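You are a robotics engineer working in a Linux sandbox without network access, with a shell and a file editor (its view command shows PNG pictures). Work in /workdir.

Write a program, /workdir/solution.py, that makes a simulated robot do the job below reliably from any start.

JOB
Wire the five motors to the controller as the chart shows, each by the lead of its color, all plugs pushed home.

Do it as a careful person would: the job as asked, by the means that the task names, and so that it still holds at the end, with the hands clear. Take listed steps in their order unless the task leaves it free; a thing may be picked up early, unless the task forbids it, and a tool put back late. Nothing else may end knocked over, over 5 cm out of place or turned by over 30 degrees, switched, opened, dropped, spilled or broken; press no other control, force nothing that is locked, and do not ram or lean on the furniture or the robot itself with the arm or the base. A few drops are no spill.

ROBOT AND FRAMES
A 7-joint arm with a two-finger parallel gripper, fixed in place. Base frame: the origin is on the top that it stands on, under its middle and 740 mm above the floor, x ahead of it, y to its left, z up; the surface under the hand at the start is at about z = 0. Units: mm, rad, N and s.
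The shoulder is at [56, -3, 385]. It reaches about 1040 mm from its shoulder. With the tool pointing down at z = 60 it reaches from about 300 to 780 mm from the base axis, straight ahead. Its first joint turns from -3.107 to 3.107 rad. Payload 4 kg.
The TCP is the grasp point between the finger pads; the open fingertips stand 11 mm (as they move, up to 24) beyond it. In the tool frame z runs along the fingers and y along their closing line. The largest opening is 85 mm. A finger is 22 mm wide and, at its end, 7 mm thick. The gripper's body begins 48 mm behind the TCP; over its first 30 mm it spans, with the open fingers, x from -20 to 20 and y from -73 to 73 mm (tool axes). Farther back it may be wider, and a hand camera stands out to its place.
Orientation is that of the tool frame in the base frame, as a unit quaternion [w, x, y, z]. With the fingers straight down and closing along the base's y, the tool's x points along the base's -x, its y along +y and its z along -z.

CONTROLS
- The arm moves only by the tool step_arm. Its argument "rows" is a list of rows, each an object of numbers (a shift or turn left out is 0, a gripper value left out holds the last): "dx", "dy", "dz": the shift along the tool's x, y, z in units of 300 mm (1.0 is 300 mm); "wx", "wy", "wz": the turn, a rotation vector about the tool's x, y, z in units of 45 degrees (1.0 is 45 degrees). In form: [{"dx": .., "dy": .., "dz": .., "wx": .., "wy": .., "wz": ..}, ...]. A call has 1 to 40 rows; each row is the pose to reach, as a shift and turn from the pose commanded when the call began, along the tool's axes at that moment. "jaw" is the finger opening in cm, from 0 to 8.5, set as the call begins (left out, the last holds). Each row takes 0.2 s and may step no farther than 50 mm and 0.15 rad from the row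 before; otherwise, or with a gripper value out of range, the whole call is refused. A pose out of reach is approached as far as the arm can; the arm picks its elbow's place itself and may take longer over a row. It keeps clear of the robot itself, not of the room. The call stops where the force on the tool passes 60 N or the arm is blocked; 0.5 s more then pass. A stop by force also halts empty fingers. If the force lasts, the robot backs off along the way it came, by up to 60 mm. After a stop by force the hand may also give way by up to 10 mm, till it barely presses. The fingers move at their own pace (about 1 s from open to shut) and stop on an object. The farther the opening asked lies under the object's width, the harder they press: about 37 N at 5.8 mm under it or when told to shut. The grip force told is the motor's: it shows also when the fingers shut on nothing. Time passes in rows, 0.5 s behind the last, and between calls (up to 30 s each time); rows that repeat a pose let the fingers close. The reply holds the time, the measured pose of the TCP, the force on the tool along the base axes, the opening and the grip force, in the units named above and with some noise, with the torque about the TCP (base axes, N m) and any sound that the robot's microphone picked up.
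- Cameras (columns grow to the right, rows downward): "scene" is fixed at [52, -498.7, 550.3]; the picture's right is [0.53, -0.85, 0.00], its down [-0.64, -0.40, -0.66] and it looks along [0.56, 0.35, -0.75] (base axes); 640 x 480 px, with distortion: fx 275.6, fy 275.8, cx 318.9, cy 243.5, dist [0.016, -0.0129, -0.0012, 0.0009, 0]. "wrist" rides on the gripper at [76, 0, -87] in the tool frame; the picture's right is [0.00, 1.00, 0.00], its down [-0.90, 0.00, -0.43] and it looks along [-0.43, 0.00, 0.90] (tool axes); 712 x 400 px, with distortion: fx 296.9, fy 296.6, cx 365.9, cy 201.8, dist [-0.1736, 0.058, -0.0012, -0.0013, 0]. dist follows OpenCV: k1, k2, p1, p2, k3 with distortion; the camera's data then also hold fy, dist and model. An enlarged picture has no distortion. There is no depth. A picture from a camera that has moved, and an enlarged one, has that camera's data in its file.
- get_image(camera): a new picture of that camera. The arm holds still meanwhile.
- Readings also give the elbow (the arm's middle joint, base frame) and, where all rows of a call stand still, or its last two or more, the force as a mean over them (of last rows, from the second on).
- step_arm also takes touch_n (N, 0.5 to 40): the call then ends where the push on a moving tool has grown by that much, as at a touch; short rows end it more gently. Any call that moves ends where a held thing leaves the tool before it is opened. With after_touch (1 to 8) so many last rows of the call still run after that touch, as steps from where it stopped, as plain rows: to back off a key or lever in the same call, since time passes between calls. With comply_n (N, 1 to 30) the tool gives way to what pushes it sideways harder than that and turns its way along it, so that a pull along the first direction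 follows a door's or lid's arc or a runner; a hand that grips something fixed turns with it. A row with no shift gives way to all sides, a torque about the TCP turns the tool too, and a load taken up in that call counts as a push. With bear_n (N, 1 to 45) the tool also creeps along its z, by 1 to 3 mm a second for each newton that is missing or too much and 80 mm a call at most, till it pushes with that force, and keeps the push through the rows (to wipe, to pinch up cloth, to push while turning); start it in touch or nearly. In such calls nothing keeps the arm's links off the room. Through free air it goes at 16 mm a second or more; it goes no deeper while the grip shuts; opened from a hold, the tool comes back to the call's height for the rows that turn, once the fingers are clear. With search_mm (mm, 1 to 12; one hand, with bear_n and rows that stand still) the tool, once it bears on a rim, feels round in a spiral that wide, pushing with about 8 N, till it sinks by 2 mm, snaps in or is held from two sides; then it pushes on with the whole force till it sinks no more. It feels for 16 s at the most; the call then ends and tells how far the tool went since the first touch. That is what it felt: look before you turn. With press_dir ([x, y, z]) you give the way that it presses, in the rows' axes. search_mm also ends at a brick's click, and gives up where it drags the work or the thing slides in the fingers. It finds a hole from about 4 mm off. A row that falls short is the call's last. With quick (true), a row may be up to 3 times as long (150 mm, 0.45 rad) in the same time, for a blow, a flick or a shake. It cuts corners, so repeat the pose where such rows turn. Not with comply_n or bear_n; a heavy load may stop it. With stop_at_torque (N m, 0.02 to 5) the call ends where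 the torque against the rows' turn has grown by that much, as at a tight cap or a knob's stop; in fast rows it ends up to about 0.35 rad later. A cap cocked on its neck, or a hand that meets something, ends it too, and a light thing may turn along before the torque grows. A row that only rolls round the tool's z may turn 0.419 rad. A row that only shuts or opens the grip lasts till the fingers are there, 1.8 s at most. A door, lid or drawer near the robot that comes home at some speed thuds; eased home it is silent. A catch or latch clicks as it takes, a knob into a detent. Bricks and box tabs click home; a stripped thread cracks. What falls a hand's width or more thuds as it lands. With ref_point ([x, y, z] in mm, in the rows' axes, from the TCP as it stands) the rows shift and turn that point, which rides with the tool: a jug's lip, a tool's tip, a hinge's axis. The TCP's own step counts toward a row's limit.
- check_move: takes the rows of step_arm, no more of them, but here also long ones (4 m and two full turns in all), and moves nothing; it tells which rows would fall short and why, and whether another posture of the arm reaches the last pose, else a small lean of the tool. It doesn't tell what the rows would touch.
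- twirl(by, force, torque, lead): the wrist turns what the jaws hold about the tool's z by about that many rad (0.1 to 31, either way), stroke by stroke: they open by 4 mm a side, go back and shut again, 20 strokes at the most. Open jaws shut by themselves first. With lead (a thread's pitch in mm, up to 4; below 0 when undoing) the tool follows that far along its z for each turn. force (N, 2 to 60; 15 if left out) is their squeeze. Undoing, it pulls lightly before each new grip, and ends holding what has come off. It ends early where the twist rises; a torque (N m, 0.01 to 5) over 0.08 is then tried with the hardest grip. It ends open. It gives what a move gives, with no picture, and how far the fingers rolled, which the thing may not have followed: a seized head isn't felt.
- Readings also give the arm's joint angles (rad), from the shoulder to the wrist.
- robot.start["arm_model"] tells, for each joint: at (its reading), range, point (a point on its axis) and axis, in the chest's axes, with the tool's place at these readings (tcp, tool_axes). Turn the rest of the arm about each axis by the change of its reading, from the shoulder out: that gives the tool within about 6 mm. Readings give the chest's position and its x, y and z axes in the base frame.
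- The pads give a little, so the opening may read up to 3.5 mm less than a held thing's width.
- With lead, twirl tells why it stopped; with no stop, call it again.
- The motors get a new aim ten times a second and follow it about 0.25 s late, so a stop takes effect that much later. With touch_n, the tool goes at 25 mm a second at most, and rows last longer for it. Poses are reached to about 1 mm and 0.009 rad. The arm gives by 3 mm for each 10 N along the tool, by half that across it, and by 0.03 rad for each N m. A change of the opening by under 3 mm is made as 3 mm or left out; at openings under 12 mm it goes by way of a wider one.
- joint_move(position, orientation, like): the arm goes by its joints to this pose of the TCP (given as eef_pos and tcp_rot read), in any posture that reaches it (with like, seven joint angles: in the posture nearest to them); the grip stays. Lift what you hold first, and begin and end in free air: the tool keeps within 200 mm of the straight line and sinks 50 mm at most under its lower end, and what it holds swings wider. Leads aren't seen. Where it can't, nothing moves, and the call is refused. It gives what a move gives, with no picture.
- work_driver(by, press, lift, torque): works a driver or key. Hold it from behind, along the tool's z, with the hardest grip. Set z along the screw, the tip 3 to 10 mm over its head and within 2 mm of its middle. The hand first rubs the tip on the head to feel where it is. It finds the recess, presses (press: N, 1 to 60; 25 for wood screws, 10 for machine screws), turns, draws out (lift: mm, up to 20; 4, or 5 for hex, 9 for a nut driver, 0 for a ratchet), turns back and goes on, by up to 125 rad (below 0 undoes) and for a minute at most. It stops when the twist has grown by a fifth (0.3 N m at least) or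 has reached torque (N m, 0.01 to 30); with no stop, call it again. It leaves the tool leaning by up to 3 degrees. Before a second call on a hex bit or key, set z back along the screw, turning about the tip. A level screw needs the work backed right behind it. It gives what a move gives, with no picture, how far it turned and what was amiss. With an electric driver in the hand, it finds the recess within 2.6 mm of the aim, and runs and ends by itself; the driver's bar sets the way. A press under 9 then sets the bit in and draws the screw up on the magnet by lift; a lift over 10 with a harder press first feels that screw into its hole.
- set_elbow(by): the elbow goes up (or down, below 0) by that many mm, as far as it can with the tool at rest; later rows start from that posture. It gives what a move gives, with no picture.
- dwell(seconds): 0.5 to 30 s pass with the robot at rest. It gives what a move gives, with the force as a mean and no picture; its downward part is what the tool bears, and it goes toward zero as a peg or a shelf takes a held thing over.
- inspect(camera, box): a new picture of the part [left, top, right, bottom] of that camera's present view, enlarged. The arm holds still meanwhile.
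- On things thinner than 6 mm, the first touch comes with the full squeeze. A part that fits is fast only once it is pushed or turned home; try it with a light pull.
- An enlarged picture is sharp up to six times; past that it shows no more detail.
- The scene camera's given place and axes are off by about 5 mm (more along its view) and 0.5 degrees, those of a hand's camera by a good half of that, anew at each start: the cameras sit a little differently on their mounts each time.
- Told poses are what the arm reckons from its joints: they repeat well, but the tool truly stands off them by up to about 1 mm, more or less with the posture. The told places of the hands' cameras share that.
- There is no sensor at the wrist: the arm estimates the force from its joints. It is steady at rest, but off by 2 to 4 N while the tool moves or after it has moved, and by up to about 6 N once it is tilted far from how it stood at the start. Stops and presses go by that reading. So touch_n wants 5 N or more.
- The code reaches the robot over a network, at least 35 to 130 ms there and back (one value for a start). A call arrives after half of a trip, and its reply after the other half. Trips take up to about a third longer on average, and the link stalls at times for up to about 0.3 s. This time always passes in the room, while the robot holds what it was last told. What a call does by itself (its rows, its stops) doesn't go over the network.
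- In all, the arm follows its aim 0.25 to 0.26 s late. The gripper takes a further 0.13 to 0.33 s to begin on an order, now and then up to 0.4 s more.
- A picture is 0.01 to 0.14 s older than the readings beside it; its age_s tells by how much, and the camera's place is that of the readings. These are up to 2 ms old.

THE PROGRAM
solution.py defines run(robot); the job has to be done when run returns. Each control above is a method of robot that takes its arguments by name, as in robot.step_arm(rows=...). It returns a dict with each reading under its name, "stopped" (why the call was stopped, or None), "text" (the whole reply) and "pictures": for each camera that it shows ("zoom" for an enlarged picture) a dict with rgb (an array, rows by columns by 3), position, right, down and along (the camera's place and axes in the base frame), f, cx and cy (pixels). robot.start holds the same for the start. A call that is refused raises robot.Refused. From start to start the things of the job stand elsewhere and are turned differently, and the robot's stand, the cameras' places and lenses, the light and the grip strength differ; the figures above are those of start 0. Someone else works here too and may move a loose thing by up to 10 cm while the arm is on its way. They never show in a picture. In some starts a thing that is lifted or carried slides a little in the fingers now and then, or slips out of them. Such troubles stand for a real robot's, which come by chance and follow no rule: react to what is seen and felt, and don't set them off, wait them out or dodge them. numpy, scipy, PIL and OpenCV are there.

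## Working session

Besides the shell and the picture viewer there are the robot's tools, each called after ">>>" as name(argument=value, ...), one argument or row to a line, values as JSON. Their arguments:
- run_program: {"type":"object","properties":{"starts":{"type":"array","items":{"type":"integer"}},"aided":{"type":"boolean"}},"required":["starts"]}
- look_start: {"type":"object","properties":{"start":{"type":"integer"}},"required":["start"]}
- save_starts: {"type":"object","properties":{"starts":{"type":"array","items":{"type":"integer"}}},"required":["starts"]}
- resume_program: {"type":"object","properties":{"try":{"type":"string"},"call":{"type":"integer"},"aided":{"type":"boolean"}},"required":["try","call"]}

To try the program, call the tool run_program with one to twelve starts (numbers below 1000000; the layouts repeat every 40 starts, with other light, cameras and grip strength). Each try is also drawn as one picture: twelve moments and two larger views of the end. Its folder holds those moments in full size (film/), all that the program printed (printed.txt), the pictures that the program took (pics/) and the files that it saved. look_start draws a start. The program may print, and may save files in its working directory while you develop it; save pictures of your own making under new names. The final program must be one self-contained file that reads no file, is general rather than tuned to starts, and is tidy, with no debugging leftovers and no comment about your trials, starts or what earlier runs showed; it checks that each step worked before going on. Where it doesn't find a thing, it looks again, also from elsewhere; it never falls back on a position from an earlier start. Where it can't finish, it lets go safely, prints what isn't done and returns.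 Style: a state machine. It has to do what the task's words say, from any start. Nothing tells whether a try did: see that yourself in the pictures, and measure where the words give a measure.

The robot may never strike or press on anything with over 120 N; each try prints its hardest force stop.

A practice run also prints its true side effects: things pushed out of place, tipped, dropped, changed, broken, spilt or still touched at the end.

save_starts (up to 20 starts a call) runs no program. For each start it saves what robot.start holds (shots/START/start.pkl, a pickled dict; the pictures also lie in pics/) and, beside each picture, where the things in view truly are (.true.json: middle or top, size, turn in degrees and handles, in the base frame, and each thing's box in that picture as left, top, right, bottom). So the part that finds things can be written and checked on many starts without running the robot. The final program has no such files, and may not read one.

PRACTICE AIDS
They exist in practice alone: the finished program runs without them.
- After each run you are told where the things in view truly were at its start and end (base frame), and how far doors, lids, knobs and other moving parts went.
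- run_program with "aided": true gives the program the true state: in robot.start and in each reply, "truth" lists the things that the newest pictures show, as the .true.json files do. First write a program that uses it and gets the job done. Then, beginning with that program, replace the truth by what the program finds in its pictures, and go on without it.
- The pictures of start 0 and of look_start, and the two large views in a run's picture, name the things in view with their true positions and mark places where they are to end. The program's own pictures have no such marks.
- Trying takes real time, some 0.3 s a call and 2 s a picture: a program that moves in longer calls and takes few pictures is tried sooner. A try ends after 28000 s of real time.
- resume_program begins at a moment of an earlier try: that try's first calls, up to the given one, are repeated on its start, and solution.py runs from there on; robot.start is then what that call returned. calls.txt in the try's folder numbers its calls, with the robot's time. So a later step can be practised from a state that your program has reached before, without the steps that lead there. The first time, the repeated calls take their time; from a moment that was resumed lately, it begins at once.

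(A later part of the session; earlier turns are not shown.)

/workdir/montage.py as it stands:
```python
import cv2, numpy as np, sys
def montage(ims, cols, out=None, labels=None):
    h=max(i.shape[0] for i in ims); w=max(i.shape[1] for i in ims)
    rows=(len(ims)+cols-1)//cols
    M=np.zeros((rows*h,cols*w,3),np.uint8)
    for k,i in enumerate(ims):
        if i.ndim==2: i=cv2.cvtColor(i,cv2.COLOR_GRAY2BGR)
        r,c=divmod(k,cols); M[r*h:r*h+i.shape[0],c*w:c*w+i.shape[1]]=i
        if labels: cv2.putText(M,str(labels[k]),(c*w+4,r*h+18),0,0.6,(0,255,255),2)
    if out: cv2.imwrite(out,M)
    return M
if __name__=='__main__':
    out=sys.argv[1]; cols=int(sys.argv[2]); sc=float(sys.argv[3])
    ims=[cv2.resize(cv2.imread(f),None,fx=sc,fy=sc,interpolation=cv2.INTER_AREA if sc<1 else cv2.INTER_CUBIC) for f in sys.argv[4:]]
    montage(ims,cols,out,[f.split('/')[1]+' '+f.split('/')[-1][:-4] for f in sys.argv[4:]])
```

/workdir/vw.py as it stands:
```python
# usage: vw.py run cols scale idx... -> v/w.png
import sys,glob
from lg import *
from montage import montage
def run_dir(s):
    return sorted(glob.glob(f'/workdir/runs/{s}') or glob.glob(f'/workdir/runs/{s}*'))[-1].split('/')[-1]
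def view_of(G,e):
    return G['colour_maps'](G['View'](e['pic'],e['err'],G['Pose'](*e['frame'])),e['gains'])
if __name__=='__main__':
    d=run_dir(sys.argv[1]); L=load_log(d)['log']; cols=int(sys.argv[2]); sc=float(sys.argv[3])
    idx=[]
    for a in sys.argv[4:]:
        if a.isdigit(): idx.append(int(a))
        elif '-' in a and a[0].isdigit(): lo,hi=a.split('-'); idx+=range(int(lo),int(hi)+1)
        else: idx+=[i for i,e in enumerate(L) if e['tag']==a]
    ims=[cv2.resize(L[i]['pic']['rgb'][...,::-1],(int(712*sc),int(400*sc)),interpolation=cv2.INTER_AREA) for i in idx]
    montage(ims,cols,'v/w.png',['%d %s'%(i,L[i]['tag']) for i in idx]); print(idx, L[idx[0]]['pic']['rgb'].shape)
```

>>> run_program(
  starts=[170,171,172,173,174,175,176,177,178,179,197,209],
)

```text
start 170: the program ran to its end; ended at 813 s after 451 calls; force stops 0; side effects: none; picture: runs/067_start170/film.png
truly, at the start (base frame, mm): red motor lead middle [761.0, -170.0, 3.0]; red plug middle [713.0, -90.0, 6.0], turned 12.0 degrees; red plug middle [772.0, -77.0, 6.0], turned 12.0 degrees; green motor lead middle [322.0, -170.0, 4.0]; green plug middle [331.0, -77.0, 6.0], turned -24.0 degrees; green plug middle [386.0, -100.0, 6.0], turned -23.0 degrees; blue motor lead middle [891.0, -188.0, 3.0]; blue plug middle [825.0, -121.0, 6.0], turned 25.0 degrees; blue plug middle [879.0, -95.0, 6.0], turned 25.0 degrees; yellow motor lead middle [223.0, -154.0, 4.0]; yellow plug middle [165.0, -80.0, 6.0], turned 20.0 degrees; yellow plug middle [221.0, -60.0, 6.0], turned 19.0 degrees; orange motor lead middle [525.0, -210.0, 3.0]; orange plug middle [476.0, -130.0, 6.0], turned 13.0 degrees; orange plug middle [535.0, -116.0, 6.0], turned 13.0 degrees
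truly, at the end (base frame, mm): red motor lead middle [379.0, -141.0, 20.0]; red plug middle [311.0, -59.0, 34.0], turned 2.0 degrees; red plug middle [444.0, -48.0, 34.0], turned 0.0 degrees; green motor lead middle [428.0, -141.0, 17.0]; green plug middle [375.0, -59.0, 34.0], turned 1.0 degrees; green plug middle [482.0, -48.0, 34.0], turned -1.0 degrees; blue motor lead middle [590.0, -138.0, 15.0]; blue plug middle [520.0, -48.0, 34.0], turned 0.0 degrees; blue plug middle [665.0, -59.0, 34.0], turned -1.0 degrees; yellow motor lead middle [645.0, -136.0, 13.0]; yellow plug middle [558.0, -48.0, 34.0], turned 0.0 degrees; yellow plug middle [730.0, -59.0, 34.0], turned 0.0 degrees; orange motor lead middle [690.0, -133.0, 15.0]; orange plug middle [596.0, -48.0, 34.0], turned 1.0 degrees; orange plug middle [795.0, -59.0, 34.0], turned -1.0 degrees

start 171: the program ran to its end; ended at 729 s after 380 calls; force stops 0; side effects: none; picture: runs/067_start171/film.png
truly, at the start (base frame, mm): red motor lead middle [681.0, -257.0, 3.0]; red plug middle [682.0, -163.0, 6.0], turned -19.0 degrees; red plug middle [739.0, -183.0, 6.0], turned -19.0 degrees; green motor lead middle [372.0, -202.0, 3.0]; green plug middle [403.0, -113.0, 6.0], turned -38.0 degrees; green plug middle [451.0, -150.0, 6.0], turned -38.0 degrees; blue motor lead middle [867.0, -202.0, 3.0]; blue plug middle [832.0, -114.0, 6.0], turned 3.0 degrees; blue plug middle [892.0, -111.0, 6.0], turned 3.0 degrees; yellow motor lead middle [236.0, -326.0, 2.0]; yellow plug middle [261.0, -235.0, 6.0], turned -34.0 degrees; yellow plug middle [310.0, -269.0, 6.0], turned -34.0 degrees; orange motor lead middle [538.0, -239.0, 3.0]; orange plug middle [511.0, -149.0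, 6.0], turned -2.0 degrees; orange plug middle [571.0, -151.0, 6.0], turned -2.0 degrees; wiring chart middle [437.0, 127.0, 133.0], turned 8.0 degrees
truly, at the end (base frame, mm): red motor lead middle [379.0, -190.0, 17.0]; red plug middle [310.0, -109.0, 35.0], turned 1.0 degrees; red plug middle [444.0, -98.0, 34.0], turned -1.0 degrees; green motor lead middle [430.0, -190.0, 14.0]; green plug middle [376.0, -109.0, 34.0], turned 2.0 degrees; green plug middle [482.0, -98.0, 34.0], turned 0.0 degrees; blue motor lead middle [590.0, -189.0, 16.0]; blue plug middle [520.0, -98.0, 34.0], turned 0.0 degrees; blue plug middle [665.0, -109.0, 34.0], turned 0.0 degrees; yellow motor lead middle [642.0, -186.0, 15.0]; yellow plug middle [558.0, -98.0, 34.0], turned 1.0 degrees; yellow plug middle [730.0, -109.0, 34.0], turned -1.0 degrees; orange motor lead middle [691.0, -182.0, 14.0]; orange plug middle [596.0, -98.0, 34.0], turned 1.0 degrees; orange plug middle [795.0, -109.0, 34.0], turned -1.0 degrees; wiring chart middle [437.0, 127.0, 133.0], turned 8.0 degrees

start 172: the program ran to its end; ended at 1439 s after 819 calls; force stops 0; side effects: none; picture: runs/067_start172/film.png
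truly, at the start (base frame, mm): red motor lead middle [782.0, -230.0, 3.0]; red plug middle [765.0, -138.0, 6.0], turned -8.0 degrees; red plug middle [824.0, -146.0, 6.0], turned -8.0 degrees; green motor lead middle [460.0, -317.0, 2.0]; green plug middle [446.0, -225.0, 6.0], turned -10.0 degrees; green plug middle [505.0, -235.0, 6.0], turned -10.0 degrees; blue motor lead middle [866.0, -352.0, -2.0]; blue plug middle [852.0, -260.0, 6.0], turned -10.0 degrees; blue plug middle [911.0, -270.0, 6.0], turned -10.0 degrees; yellow motor lead middle [301.0, -200.0, 3.0]; yellow plug middle [240.0, -128.0, 6.0], turned 21.0 degrees; yellow plug middle [296.0, -106.0, 6.0], turned 21.0 degrees; orange motor lead middle [632.0, -202.0, 3.0]; orange plug middle [658.0, -111.0, 6.0], turned -35.0 degrees; orange plug middle [707.0, -146.0, 6.0], turned -35.0 degrees; wiring chart middle [731.0, 164.0, 133.0], turned -3.0 degrees
truly, at the end (base frame, mm): red motor lead middle [428.0, -190.0, 17.0]; red plug middle [360.0, -109.0, 34.0], turned 1.0 degrees; red plug middle [494.0, -98.0, 34.0], turned 0.0 degrees; green motor lead middle [481.0, -191.0, 18.0]; green plug middle [425.0, -109.0, 34.0], turned 0.0 degrees; green plug middle [532.0, -98.0, 34.0], turned 0.0 degrees; blue motor lead middle [639.0, -188.0, 15.0]; blue plug middle [570.0, -98.0, 34.0], turned 0.0 degrees; blue plug middle [715.0, -109.0, 34.0], turned 0.0 degrees; yellow motor lead middle [689.0, -186.0, 14.0]; yellow plug middle [608.0, -98.0, 34.0], turned 1.0 degrees; yellow plug middle [780.0, -109.0, 34.0], turned -1.0 degrees; orange motor lead middle [742.0, -183.0, 15.0]; orange plug middle [646.0, -98.0, 34.0], turned 1.0 degrees; orange plug middle [844.0, -109.0, 34.0], turned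 -3.0 degrees; wiring chart middle [731.0, 164.0, 133.0], turned -3.0 degrees

start 173: the program ran to its end; ended at 705 s after 378 calls; force stops 0; side effects: none; picture: runs/067_start173/film.png
truly, at the start (base frame, mm): red motor lead middle [716.0, -292.0, 4.0]; red plug middle [682.0, -205.0, 6.0], turned 3.0 degrees; red plug middle [743.0, -201.0, 6.0], turned 1.0 degrees; green motor lead middle [415.0, -259.0, 3.0]; green plug middle [390.0, -169.0, 6.0], turned -3.0 degrees; green plug middle [450.0, -172.0, 6.0], turned -3.0 degrees; blue motor lead middle [826.0, -278.0, 3.0]; blue plug middle [831.0, -185.0, 6.0], turned -23.0 degrees; blue plug middle [887.0, -207.0, 6.0], turned -21.0 degrees; yellow motor lead middle [277.0, -325.0, 2.0]; yellow plug middle [235.0, -242.0, 6.0], turned 8.0 degrees; yellow plug middle [294.0, -233.0, 6.0], turned 8.0 degrees; orange motor lead middle [590.0, -256.0, 3.0]; orange plug middle [515.0, -200.0, 6.0], turned 35.0 degrees; orange plug middle [564.0, -166.0, 6.0], turned 35.0 degrees; wiring chart middle [508.0, 190.0, 133.0], turned -6.0 degrees
truly, at the end (base frame, mm): red motor lead middle [379.0, -190.0, 16.0]; red plug middle [310.0, -109.0, 34.0], turned 0.0 degrees; red plug middle [444.0, -98.0, 34.0], turned 0.0 degrees; green motor lead middle [430.0, -190.0, 15.0]; green plug middle [375.0, -109.0, 34.0], turned 1.0 degrees; green plug middle [482.0, -98.0, 34.0], turned 0.0 degrees; blue motor lead middle [589.0, -188.0, 15.0]; blue plug middle [520.0, -98.0, 34.0], turned 1.0 degrees; blue plug middle [665.0, -109.0, 34.0], turned 0.0 degrees; yellow motor lead middle [641.0, -187.0, 14.0]; yellow plug middle [559.0, -98.0, 33.0], turned 2.0 degrees; yellow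 plug middle [730.0, -109.0, 34.0], turned -1.0 degrees; orange motor lead middle [691.0, -182.0, 14.0]; orange plug middle [596.0, -98.0, 34.0], turned 1.0 degrees; orange plug middle [794.0, -109.0, 34.0], turned -1.0 degrees; wiring chart middle [508.0, 190.0, 133.0], turned -6.0 degrees

start 174: the program ran to its end; ended at 878 s after 481 calls; force stops 0; side effects: none; picture: runs/067_start174/film.png
truly, at the start (base frame, mm): red motor lead middle [669.0, -264.0, 3.0]; red plug middle [684.0, -171.0, 6.0], turned -28.0 degrees; red plug middle [737.0, -199.0, 6.0], turned -28.0 degrees; green motor lead middle [534.0, -284.0, 3.0]; green plug middle [459.0, -228.0, 6.0], turned 34.0 degrees; green plug middle [509.0, -194.0, 6.0], turned 34.0 degrees; blue motor lead middle [877.0, -247.0, 3.0]; blue plug middle [819.0, -173.0, 6.0], turned 20.0 degrees; blue plug middle [876.0, -153.0, 6.0], turned 20.0 degrees; yellow motor lead middle [198.0, -157.0, 3.0]; yellow plug middle [212.0, -64.0, 6.0], turned -28.0 degrees; yellow plug middle [265.0, -92.0, 6.0], turned -27.0 degrees; orange motor lead middle [666.0, -201.0, 8.0]; orange plug middle [617.0, -112.0, 6.0], turned 2.0 degrees; orange plug middle [677.0, -110.0, 6.0], turned 2.0 degrees
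truly, at the end (base frame, mm): red motor lead middle [429.0, -190.0, 16.0]; red plug middle [360.0, -109.0, 34.0], turned 0.0 degrees; red plug middle [494.0, -98.0, 34.0], turned 0.0 degrees; green motor lead middle [480.0, -190.0, 15.0]; green plug middle [425.0, -109.0, 34.0], turned 0.0 degrees; green plug middle [532.0, -98.0, 34.0], turned 0.0 degrees; blue motor lead middle [645.0, -188.0, 13.0]; blue plug middle [571.0, -98.0, 34.0], turned 3.0 degrees; blue plug middle [715.0, -109.0, 34.0], turned 0.0 degrees; yellow motor lead middle [724.0, -141.0, 35.0]; yellow plug middle [780.0, -109.0, 34.0], turned -1.0 degrees; yellow plug middle [608.0, -98.0, 34.0], turned 1.0 degrees; orange motor lead middle [748.0, -184.0, 18.0]; orange plug middle [646.0, -98.0, 34.0], turned 1.0 degrees; orange plug middle [844.0, -109.0, 34.0], turned -3.0 degrees; wiring chart middle [589.0, 138.0, 133.0], turned -4.0 degrees

start 175: the program ran to its end; ended at 663 s after 353 calls; force stops 0; side effects: none; picture: runs/067_start175/film.png
truly, at the start (base frame, mm): red motor lead middle [684.0, -189.0, 0.0]; red plug middle [693.0, -95.0, 6.0], turned -24.0 degrees; red plug middle [748.0, -120.0, 6.0], turned -24.0 degrees; green motor lead middle [474.0, -116.0, 3.0]; green plug middle [443.0, -28.0, 6.0], turned 0.0 degrees; green plug middle [503.0, -27.0, 6.0], turned 0.0 degrees; blue motor lead middle [877.0, -56.0, 3.0]; blue plug middle [822.0, 20.0, 6.0], turned 17.0 degrees; blue plug middle [879.0, 38.0, 6.0], turned 17.0 degrees; yellow motor lead middle [343.0, -184.0, 1.0]; yellow plug middle [297.0, -102.0, 6.0], turned 11.0 degrees; yellow plug middle [356.0, -91.0, 6.0], turned 11.0 degrees; orange motor lead middle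 [654.0, -51.0, 3.0]; orange plug middle [595.0, 9.0, 6.0], turned 38.0 degrees; orange plug middle [642.0, 46.0, 6.0], turned 38.0 degrees; wiring chart middle [510.0, 301.0, 133.0], turned 8.0 degrees
truly, at the end (base frame, mm): red motor lead middle [430.0, -39.0, 17.0]; red plug middle [360.0, 41.0, 34.0], turned 0.0 degrees; red plug middle [494.0, 52.0, 34.0], turned 0.0 degrees; green motor lead middle [480.0, -40.0, 15.0]; green plug middle [425.0, 41.0, 34.0], turned 0.0 degrees; green plug middle [532.0, 52.0, 34.0], turned 0.0 degrees; blue motor lead middle [639.0, -38.0, 14.0]; blue plug middle [570.0, 52.0, 34.0], turned 0.0 degrees; blue plug middle [715.0, 41.0, 34.0], turned 0.0 degrees; yellow motor lead middle [691.0, -37.0, 16.0]; yellow plug middle [608.0, 52.0, 34.0], turned 1.0 degrees; yellow plug middle [780.0, 41.0, 34.0], turned 0.0 degrees; orange motor lead middle [737.0, -32.0, 18.0]; orange plug middle [647.0, 52.0, 34.0], turned 2.0 degrees; orange plug middle [845.0, 41.0, 34.0], turned 0.0 degrees; wiring chart middle [510.0, 301.0, 133.0], turned 8.0 degrees

start 176: the program ran to its end; ended at 629 s after 342 calls; force stops 0; side effects: none; picture: runs/067_start176/film.png
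truly, at the start (base frame, mm): red motor lead middle [683.0, 358.0, 3.0]; red plug middle [593.0, 386.0, 6.0], turned 54.0 degrees; red plug middle [628.0, 435.0, 6.0], turned 54.0 degrees; green motor lead middle [402.0, 166.0, 3.0]; green plug middle [345.0, 240.0, 6.0], turned 19.0 degrees; green plug middle [401.0, 260.0, 6.0], turned 19.0 degrees; blue motor lead middle [685.0, 455.0, 3.0]; blue plug middle [594.0, 504.0, 6.0], turned 17.0 degrees; blue plug middle [651.0, 522.0, 6.0], turned 17.0 degrees; yellow motor lead middle [317.0, -44.0, 3.0]; yellow plug middle [271.0, 37.0, 6.0], turned 11.0 degrees; yellow plug middle [330.0, 49.0, 6.0], turned 11.0 degrees; orange motor lead middle [562.0, 283.0, 3.0]; orange plug middle [475.0, 317.0, 6.0], turned 50.0 degrees; orange plug middle [513.0, 363.0, 6.0], turned 50.0 degrees
truly, at the end (base frame, mm): red motor lead middle [367.0, 169.0, 17.0]; red plug middle [261.0, 178.0, 34.0], turned 45.0 degrees; red plug middle [348.0, 280.0, 34.0], turned 45.0 degrees; green motor lead middle [405.0, 207.0, 16.0]; green plug middle [307.0, 224.0, 34.0], turned 46.0 degrees; green plug middle [375.0, 307.0, 34.0], turned 45.0 degrees; blue motor lead middle [515.0, 341.0, 17.0]; blue plug middle [401.0, 334.0, 34.0], turned 44.0 degrees; blue plug middle [512.0, 429.0, 34.0], turned 46.0 degrees; yellow motor lead middle [551.0, 358.0, 16.0]; yellow plug middle [428.0, 361.0, 34.0], turned 45.0 degrees; yellow plug middle [557.0, 475.0, 34.0], turned 45.0 degrees; orange motor lead middle [581.0, 394.0, 15.0]; orange plug middle [455.0, 388.0, 34.0], turned 45.0 degrees; orange plug middle [603.0, 520.0, 34.0], turned 44.0 degrees; wiring chart middle [210.0, 554.0, 133.0], turned 37.0 degrees

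start 177: the program ran to its end; ended at 690 s after 379 calls; force stops 0; side effects: none; picture: runs/067_start177/film.png
truly, at the start (base frame, mm): red motor lead middle [755.0, -105.0, 3.0]; red plug middle [702.0, -27.0, 6.0], turned 16.0 degrees; red plug middle [760.0, -11.0, 6.0], turned 16.0 degrees; green motor lead middle [384.0, -161.0, 4.0]; green plug middle [415.0, -72.0, 6.0], turned -37.0 degrees; green plug middle [462.0, -109.0, 6.0], turned -37.0 degrees; blue motor lead middle [907.0, -121.0, 3.0]; blue plug middle [849.0, -48.0, 6.0], turned 20.0 degrees; blue plug middle [905.0, -27.0, 6.0], turned 20.0 degrees; yellow motor lead middle [305.0, -133.0, 4.0]; yellow plug middle [274.0, -45.0, 6.0], turned 2.0 degrees; yellow plug middle [334.0, -43.0, 6.0], turned 1.0 degrees; orange motor lead middle [556.0, -186.0, 3.0]; orange plug middle [541.0, -93.0, 6.0], turned -10.0 degrees; orange plug middle [600.0, -103.0, 6.0], turned -10.0 degrees
truly, at the end (base frame, mm): red motor lead middle [429.0, -90.0, 18.0]; red plug middle [360.0, -9.0, 34.0], turned 1.0 degrees; red plug middle [494.0, 2.0, 34.0], turned -1.0 degrees; green motor lead middle [479.0, -90.0, 16.0]; green plug middle [425.0, -9.0, 34.0], turned 0.0 degrees; green plug middle [532.0, 2.0, 34.0], turned -1.0 degrees; blue motor lead middle [637.0, -91.0, 28.0]; blue plug middle [715.0, -9.0, 34.0], turned 180.0 degrees; blue plug middle [570.0, 2.0, 35.0], turned -180.0 degrees; yellow motor lead middle [693.0, -86.0, 14.0]; yellow plug middle [608.0, 2.0, 34.0], turned 1.0 degrees; yellow plug middle [780.0, -9.0, 34.0], turned 0.0 degrees; orange motor lead middle [744.0, -83.0, 14.0]; orange plug middle [646.0, 2.0, 34.0], turned 0.0 degrees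; orange plug middle [845.0, -9.0, 34.0], turned -1.0 degrees; wiring chart middle [543.0, 241.0, 133.0], turned -11.0 degrees

start 178: the program ran to its end; ended at 707 s after 381 calls; force stops 0; side effects: none; picture: runs/067_start178/film.png
truly, at the start (base frame, mm): red motor lead middle [409.0, 204.0, 3.0]; red plug middle [467.0, 130.0, 6.0], turned -160.0 degrees; red plug middle [410.0, 110.0, 6.0], turned -160.0 degrees; green motor lead middle [635.0, 188.0, 3.0]; green plug middle [675.0, 103.0, 6.0], turned -174.0 degrees; green plug middle [615.0, 96.0, 6.0], turned -174.0 degrees; blue motor lead middle [208.0, 177.0, 3.0]; blue plug middle [223.0, 85.0, 6.0], turned 171.0 degrees; blue plug middle [164.0, 94.0, 6.0], turned 171.0 degrees; yellow motor lead middle [854.0, 148.0, 3.0]; yellow plug middle [929.0, 92.0, 6.0], turned -146.0 degrees; yellow plug middle [879.0, 58.0, 6.0], turned -146.0 degrees; orange motor lead middle [520.0, 154.0, 3.0]; orange plug middle [546.0, 69.0, 6.0], turned -171.0 degrees; orange plug middle [487.0, 59.0, 6.0], turned -171.0 degrees
truly, at the end (base frame, mm): red motor lead middle [720.0, 139.0, 16.0]; red plug middle [790.0, 59.0, 34.0], turned -180.0 degrees; red plug middle [656.0, 48.0, 34.0], turned 180.0 degrees; green motor lead middle [669.0, 140.0, 15.0]; green plug middle [725.0, 59.0, 34.0], turned -180.0 degrees; green plug middle [618.0, 48.0, 34.0], turned 180.0 degrees; blue motor lead middle [511.0, 138.0, 14.0]; blue plug middle [580.0, 48.0, 34.0], turned -179.0 degrees; blue plug middle [435.0, 59.0, 34.0], turned 179.0 degrees; yellow motor lead middle [458.0, 137.0, 18.0]; yellow plug middle [542.0, 48.0, 34.0], turned -180.0 degrees; yellow plug middle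 [370.0, 59.0, 34.0], turned 180.0 degrees; orange motor lead middle [416.0, 133.0, 16.0]; orange plug middle [504.0, 48.0, 34.0], turned -179.0 degrees; orange plug middle [305.0, 59.0, 34.0], turned 179.0 degrees; wiring chart middle [559.0, -165.0, 133.0], turned 175.0 degrees

start 179: the program ran to its end; ended at 705 s after 380 calls; force stops 0; side effects: none; picture: runs/067_start179/film.png
truly, at the start (base frame, mm): red motor lead middle [654.0, -214.0, 3.0]; red plug middle [643.0, -120.0, 6.0], turned -12.0 degrees; red plug middle [701.0, -133.0, 6.0], turned -12.0 degrees; green motor lead middle [381.0, -269.0, 3.0]; green plug middle [352.0, -180.0, 6.0], turned -1.0 degrees; green plug middle [412.0, -181.0, 6.0], turned -1.0 degrees; blue motor lead middle [955.0, -128.0, 3.0]; blue plug middle [879.0, -73.0, 6.0], turned 35.0 degrees; blue plug middle [928.0, -39.0, 6.0], turned 35.0 degrees; yellow motor lead middle [283.0, -223.0, 3.0]; yellow plug middle [244.0, -147.0, 6.0], turned 20.0 degrees; yellow plug middle [301.0, -126.0, 6.0], turned 20.0 degrees; orange motor lead middle [531.0, -251.0, 3.0]; orange plug middle [513.0, -159.0, 6.0], turned -8.0 degrees; orange plug middle [573.0, -167.0, 6.0], turned -8.0 degrees
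truly, at the end (base frame, mm): red motor lead middle [379.0, -190.0, 18.0]; red plug middle [310.0, -109.0, 34.0], turned 1.0 degrees; red plug middle [444.0, -98.0, 34.0], turned 0.0 degrees; green motor lead middle [431.0, -190.0, 14.0]; green plug middle [375.0, -109.0, 34.0], turned 1.0 degrees; green plug middle [482.0, -98.0, 34.0], turned 0.0 degrees; blue motor lead middle [590.0, -188.0, 18.0]; blue plug middle [665.0, -109.0, 34.0], turned 180.0 degrees; blue plug middle [520.0, -98.0, 34.0], turned -180.0 degrees; yellow motor lead middle [634.0, -186.0, 16.0]; yellow plug middle [558.0, -98.0, 34.0], turned 0.0 degrees; yellow plug middle [730.0, -109.0, 34.0], turned -1.0 degrees; orange motor lead middle [691.0, -181.0, 14.0]; orange plug middle [596.0, -98.0, 34.0], turned 1.0 degrees; orange plug middle [795.0, -109.0, 35.0], turned -1.0 degrees

start 197: the program ran to its end; ended at 728 s after 402 calls; force stops 0; side effects: none; picture: runs/067_start197/film.png
truly, at the start (base frame, mm): red motor lead middle [711.0, -288.0, 3.0]; red plug middle [703.0, -195.0, 6.0], turned -14.0 degrees; red plug middle [762.0, -209.0, 6.0], turned -14.0 degrees; green motor lead middle [489.0, -278.0, 3.0]; green plug middle [417.0, -218.0, 6.0], turned 32.0 degrees; green plug middle [468.0, -186.0, 6.0], turned 32.0 degrees; blue motor lead middle [924.0, -194.0, 3.0]; blue plug middle [893.0, -106.0, 6.0], turned 1.0 degrees; blue plug middle [953.0, -105.0, 6.0], turned 1.0 degrees; yellow motor lead middle [289.0, -194.0, 3.0]; yellow plug middle [213.0, -139.0, 6.0], turned 35.0 degrees; yellow plug middle [261.0, -104.0, 6.0], turned 35.0 degrees; orange motor lead middle [649.0, -207.0, 4.0]; orange plug middle [657.0, -109.0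, 6.0], turned -20.0 degrees; orange plug middle [713.0, -130.0, 6.0], turned -20.0 degrees; wiring chart middle [606.0, 176.0, 133.0], turned -1.0 degrees
truly, at the end (base frame, mm): red motor lead middle [428.0, -190.0, 17.0]; red plug middle [360.0, -109.0, 34.0], turned 1.0 degrees; red plug middle [494.0, -98.0, 34.0], turned 0.0 degrees; green motor lead middle [481.0, -190.0, 15.0]; green plug middle [425.0, -109.0, 34.0], turned 0.0 degrees; green plug middle [532.0, -98.0, 34.0], turned -1.0 degrees; blue motor lead middle [641.0, -190.0, 20.0]; blue plug middle [715.0, -109.0, 34.0], turned 179.0 degrees; blue plug middle [570.0, -98.0, 34.0], turned -180.0 degrees; yellow motor lead middle [690.0, -187.0, 15.0]; yellow plug middle [608.0, -98.0, 34.0], turned 1.0 degrees; yellow plug middle [779.0, -109.0, 34.0], turned -1.0 degrees; orange motor lead middle [742.0, -187.0, 16.0]; orange plug middle [646.0, -98.0, 34.0], turned 1.0 degrees; orange plug middle [845.0, -109.0, 34.0], turned 0.0 degrees; wiring chart middle [606.0, 176.0, 133.0], turned -1.0 degrees

start 209: the program ran to its end; ended at 1724 s after 924 calls; force stops 0; side effects: none; picture: runs/067_start209/film.png
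truly, at the start (base frame, mm): red motor lead middle [671.0, -118.0, 9.0]; red plug middle [682.0, -20.0, 6.0], turned -24.0 degrees; red plug middle [737.0, -45.0, 6.0], turned -24.0 degrees; green motor lead middle [484.0, -131.0, 3.0]; green plug middle [414.0, -69.0, 6.0], turned 30.0 degrees; green plug middle [465.0, -39.0, 6.0], turned 30.0 degrees; blue motor lead middle [922.0, -185.0, 3.0]; blue plug middle [888.0, -97.0, 6.0], turned 2.0 degrees; blue plug middle [948.0, -95.0, 6.0], turned 2.0 degrees; yellow motor lead middle [360.0, -102.0, 3.0]; yellow plug middle [338.0, -14.0, 6.0], turned 4.0 degrees; yellow plug middle [398.0, -11.0, 6.0], turned 4.0 degrees; orange motor lead middle [648.0, -176.0, 3.0]; orange plug middle [590.0, -102.0, 6.0], turned 19.0 degrees; orange plug middle [647.0, -82.0, 6.0], turned 19.0 degrees
truly, at the end (base frame, mm): red motor lead middle [429.0, -95.0, 19.0]; red plug middle [360.0, -9.0, 34.0], turned 0.0 degrees; red plug middle [494.0, 2.0, 34.0], turned -1.0 degrees; green motor lead middle [482.0, -90.0, 15.0]; green plug middle [425.0, -9.0, 34.0], turned 0.0 degrees; green plug middle [532.0, 2.0, 34.0], turned -1.0 degrees; blue motor lead middle [658.0, -60.0, 27.0]; blue plug middle [570.0, 2.0, 34.0], turned 0.0 degrees; blue plug middle [715.0, -9.0, 34.0], turned -180.0 degrees; yellow motor lead middle [689.0, -89.0, 25.0]; yellow plug middle [780.0, -9.0, 33.0], turned 179.0 degrees; yellow plug middle [608.0, 2.0, 33.0], turned -180.0 degrees; orange motor lead middle [741.0, -81.0, 13.0]; orange plug middle [646.0, 2.0, 34.0], turned 1.0 degrees; orange plug middle [845.0, -9.0, 34.0], turned -1.0 degrees
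```

```bash
cd /workdir && for d in runs/067_*; do echo "$d: $(cat $d/printed.txt | tr '\n' ' ')"; done; ls runs/067_start170/film | tr '\n' ' '; python - <<'EOF'
import cv2,glob
from montage import montage
ds=sorted(glob.glob('runs/067_*'))
im=cv2.imread(ds[0]+'/film.png'); print(im.shape)
EOF
cat t_top.py | head -20
```

```text
runs/067_start170: 
runs/067_start171: 
runs/067_start172: 
runs/067_start173: 
runs/067_start174: 
runs/067_start175: 
runs/067_start176: 
runs/067_start177: 
runs/067_start178: 
runs/067_start179: 
runs/067_start197: 
runs/067_start209: 
00_0s.png 01_38s.png 02_72s.png 03_112s.png 04_142s.png 05_207s.png 06_256s.png 07_359s.png 08_447s.png 09_625s.png 10_730s.png 11_813s.png (1000, 1280, 3)
# top-down mosaics of the surveys: t_top.py cols run:which ...
from vw import *
G=load_src('a','b','c')
def top(L,idx,k=1.0):
    xs,ys=np.meshgrid(np.arange(-340,400,1/k),np.arange(30,-290,-1/k)); pts=np.stack([xs,ys,0*xs+8],-1)
    out=np.zeros(xs.shape+(3,),np.uint8); best=np.full(xs.shape,1e9)
    for i in idx:
        e=L[i]; v=G['View'](e['pic'],e['err'],G['Pose'](*e['frame'])); px=v.project(pts)
        d=np.where(v.inside(px),np.linalg.norm(pts-v.pose.p,axis=-1),1e9)
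        out=np.where((d<best)[...,None],G['sample'](v.rgb,px),out); best=np.minimum(best,d)
    return out[...,::-1].copy()
if __name__=='__main__':
    ims=[];lab=[]; k=float(sys.argv[2])
    for a in sys.argv[3:]:
        r,w=a.split(':'); L=load_log(run_dir(r))['log']; S=[i for i,e in enumerate(L) if e['tag']=='survey']; S=[S[i:i+3] for i in range(0,len(S),3)]
        for n in (range(len(S)) if w=='all' else map(int,w.split(','))): ims.append(top(L,S[n],k)); lab.append('%s %d p%d'%(r[4:],n,S[n][0]))
    montage(ims,int(sys.argv[1]),'v/w.png',lab)
```

```bash
cd /workdir && cat > t_end.py <<'EOF'
# the last wide wrist picture and the end view of each try
import cv2,glob,sys
from montage import montage
ds=sorted(glob.glob(f'runs/{sys.argv[1]}_*'))
ims=[cv2.resize(cv2.imread(d+'/film.png')[520:1000,640:1280],(480,360),interpolation=cv2.INTER_AREA) for d in ds]
montage(ims,4,'v/w.png',[d[-3:] for d in ds])
EOF
python t_end.py 067
```

```text
(no output)
```

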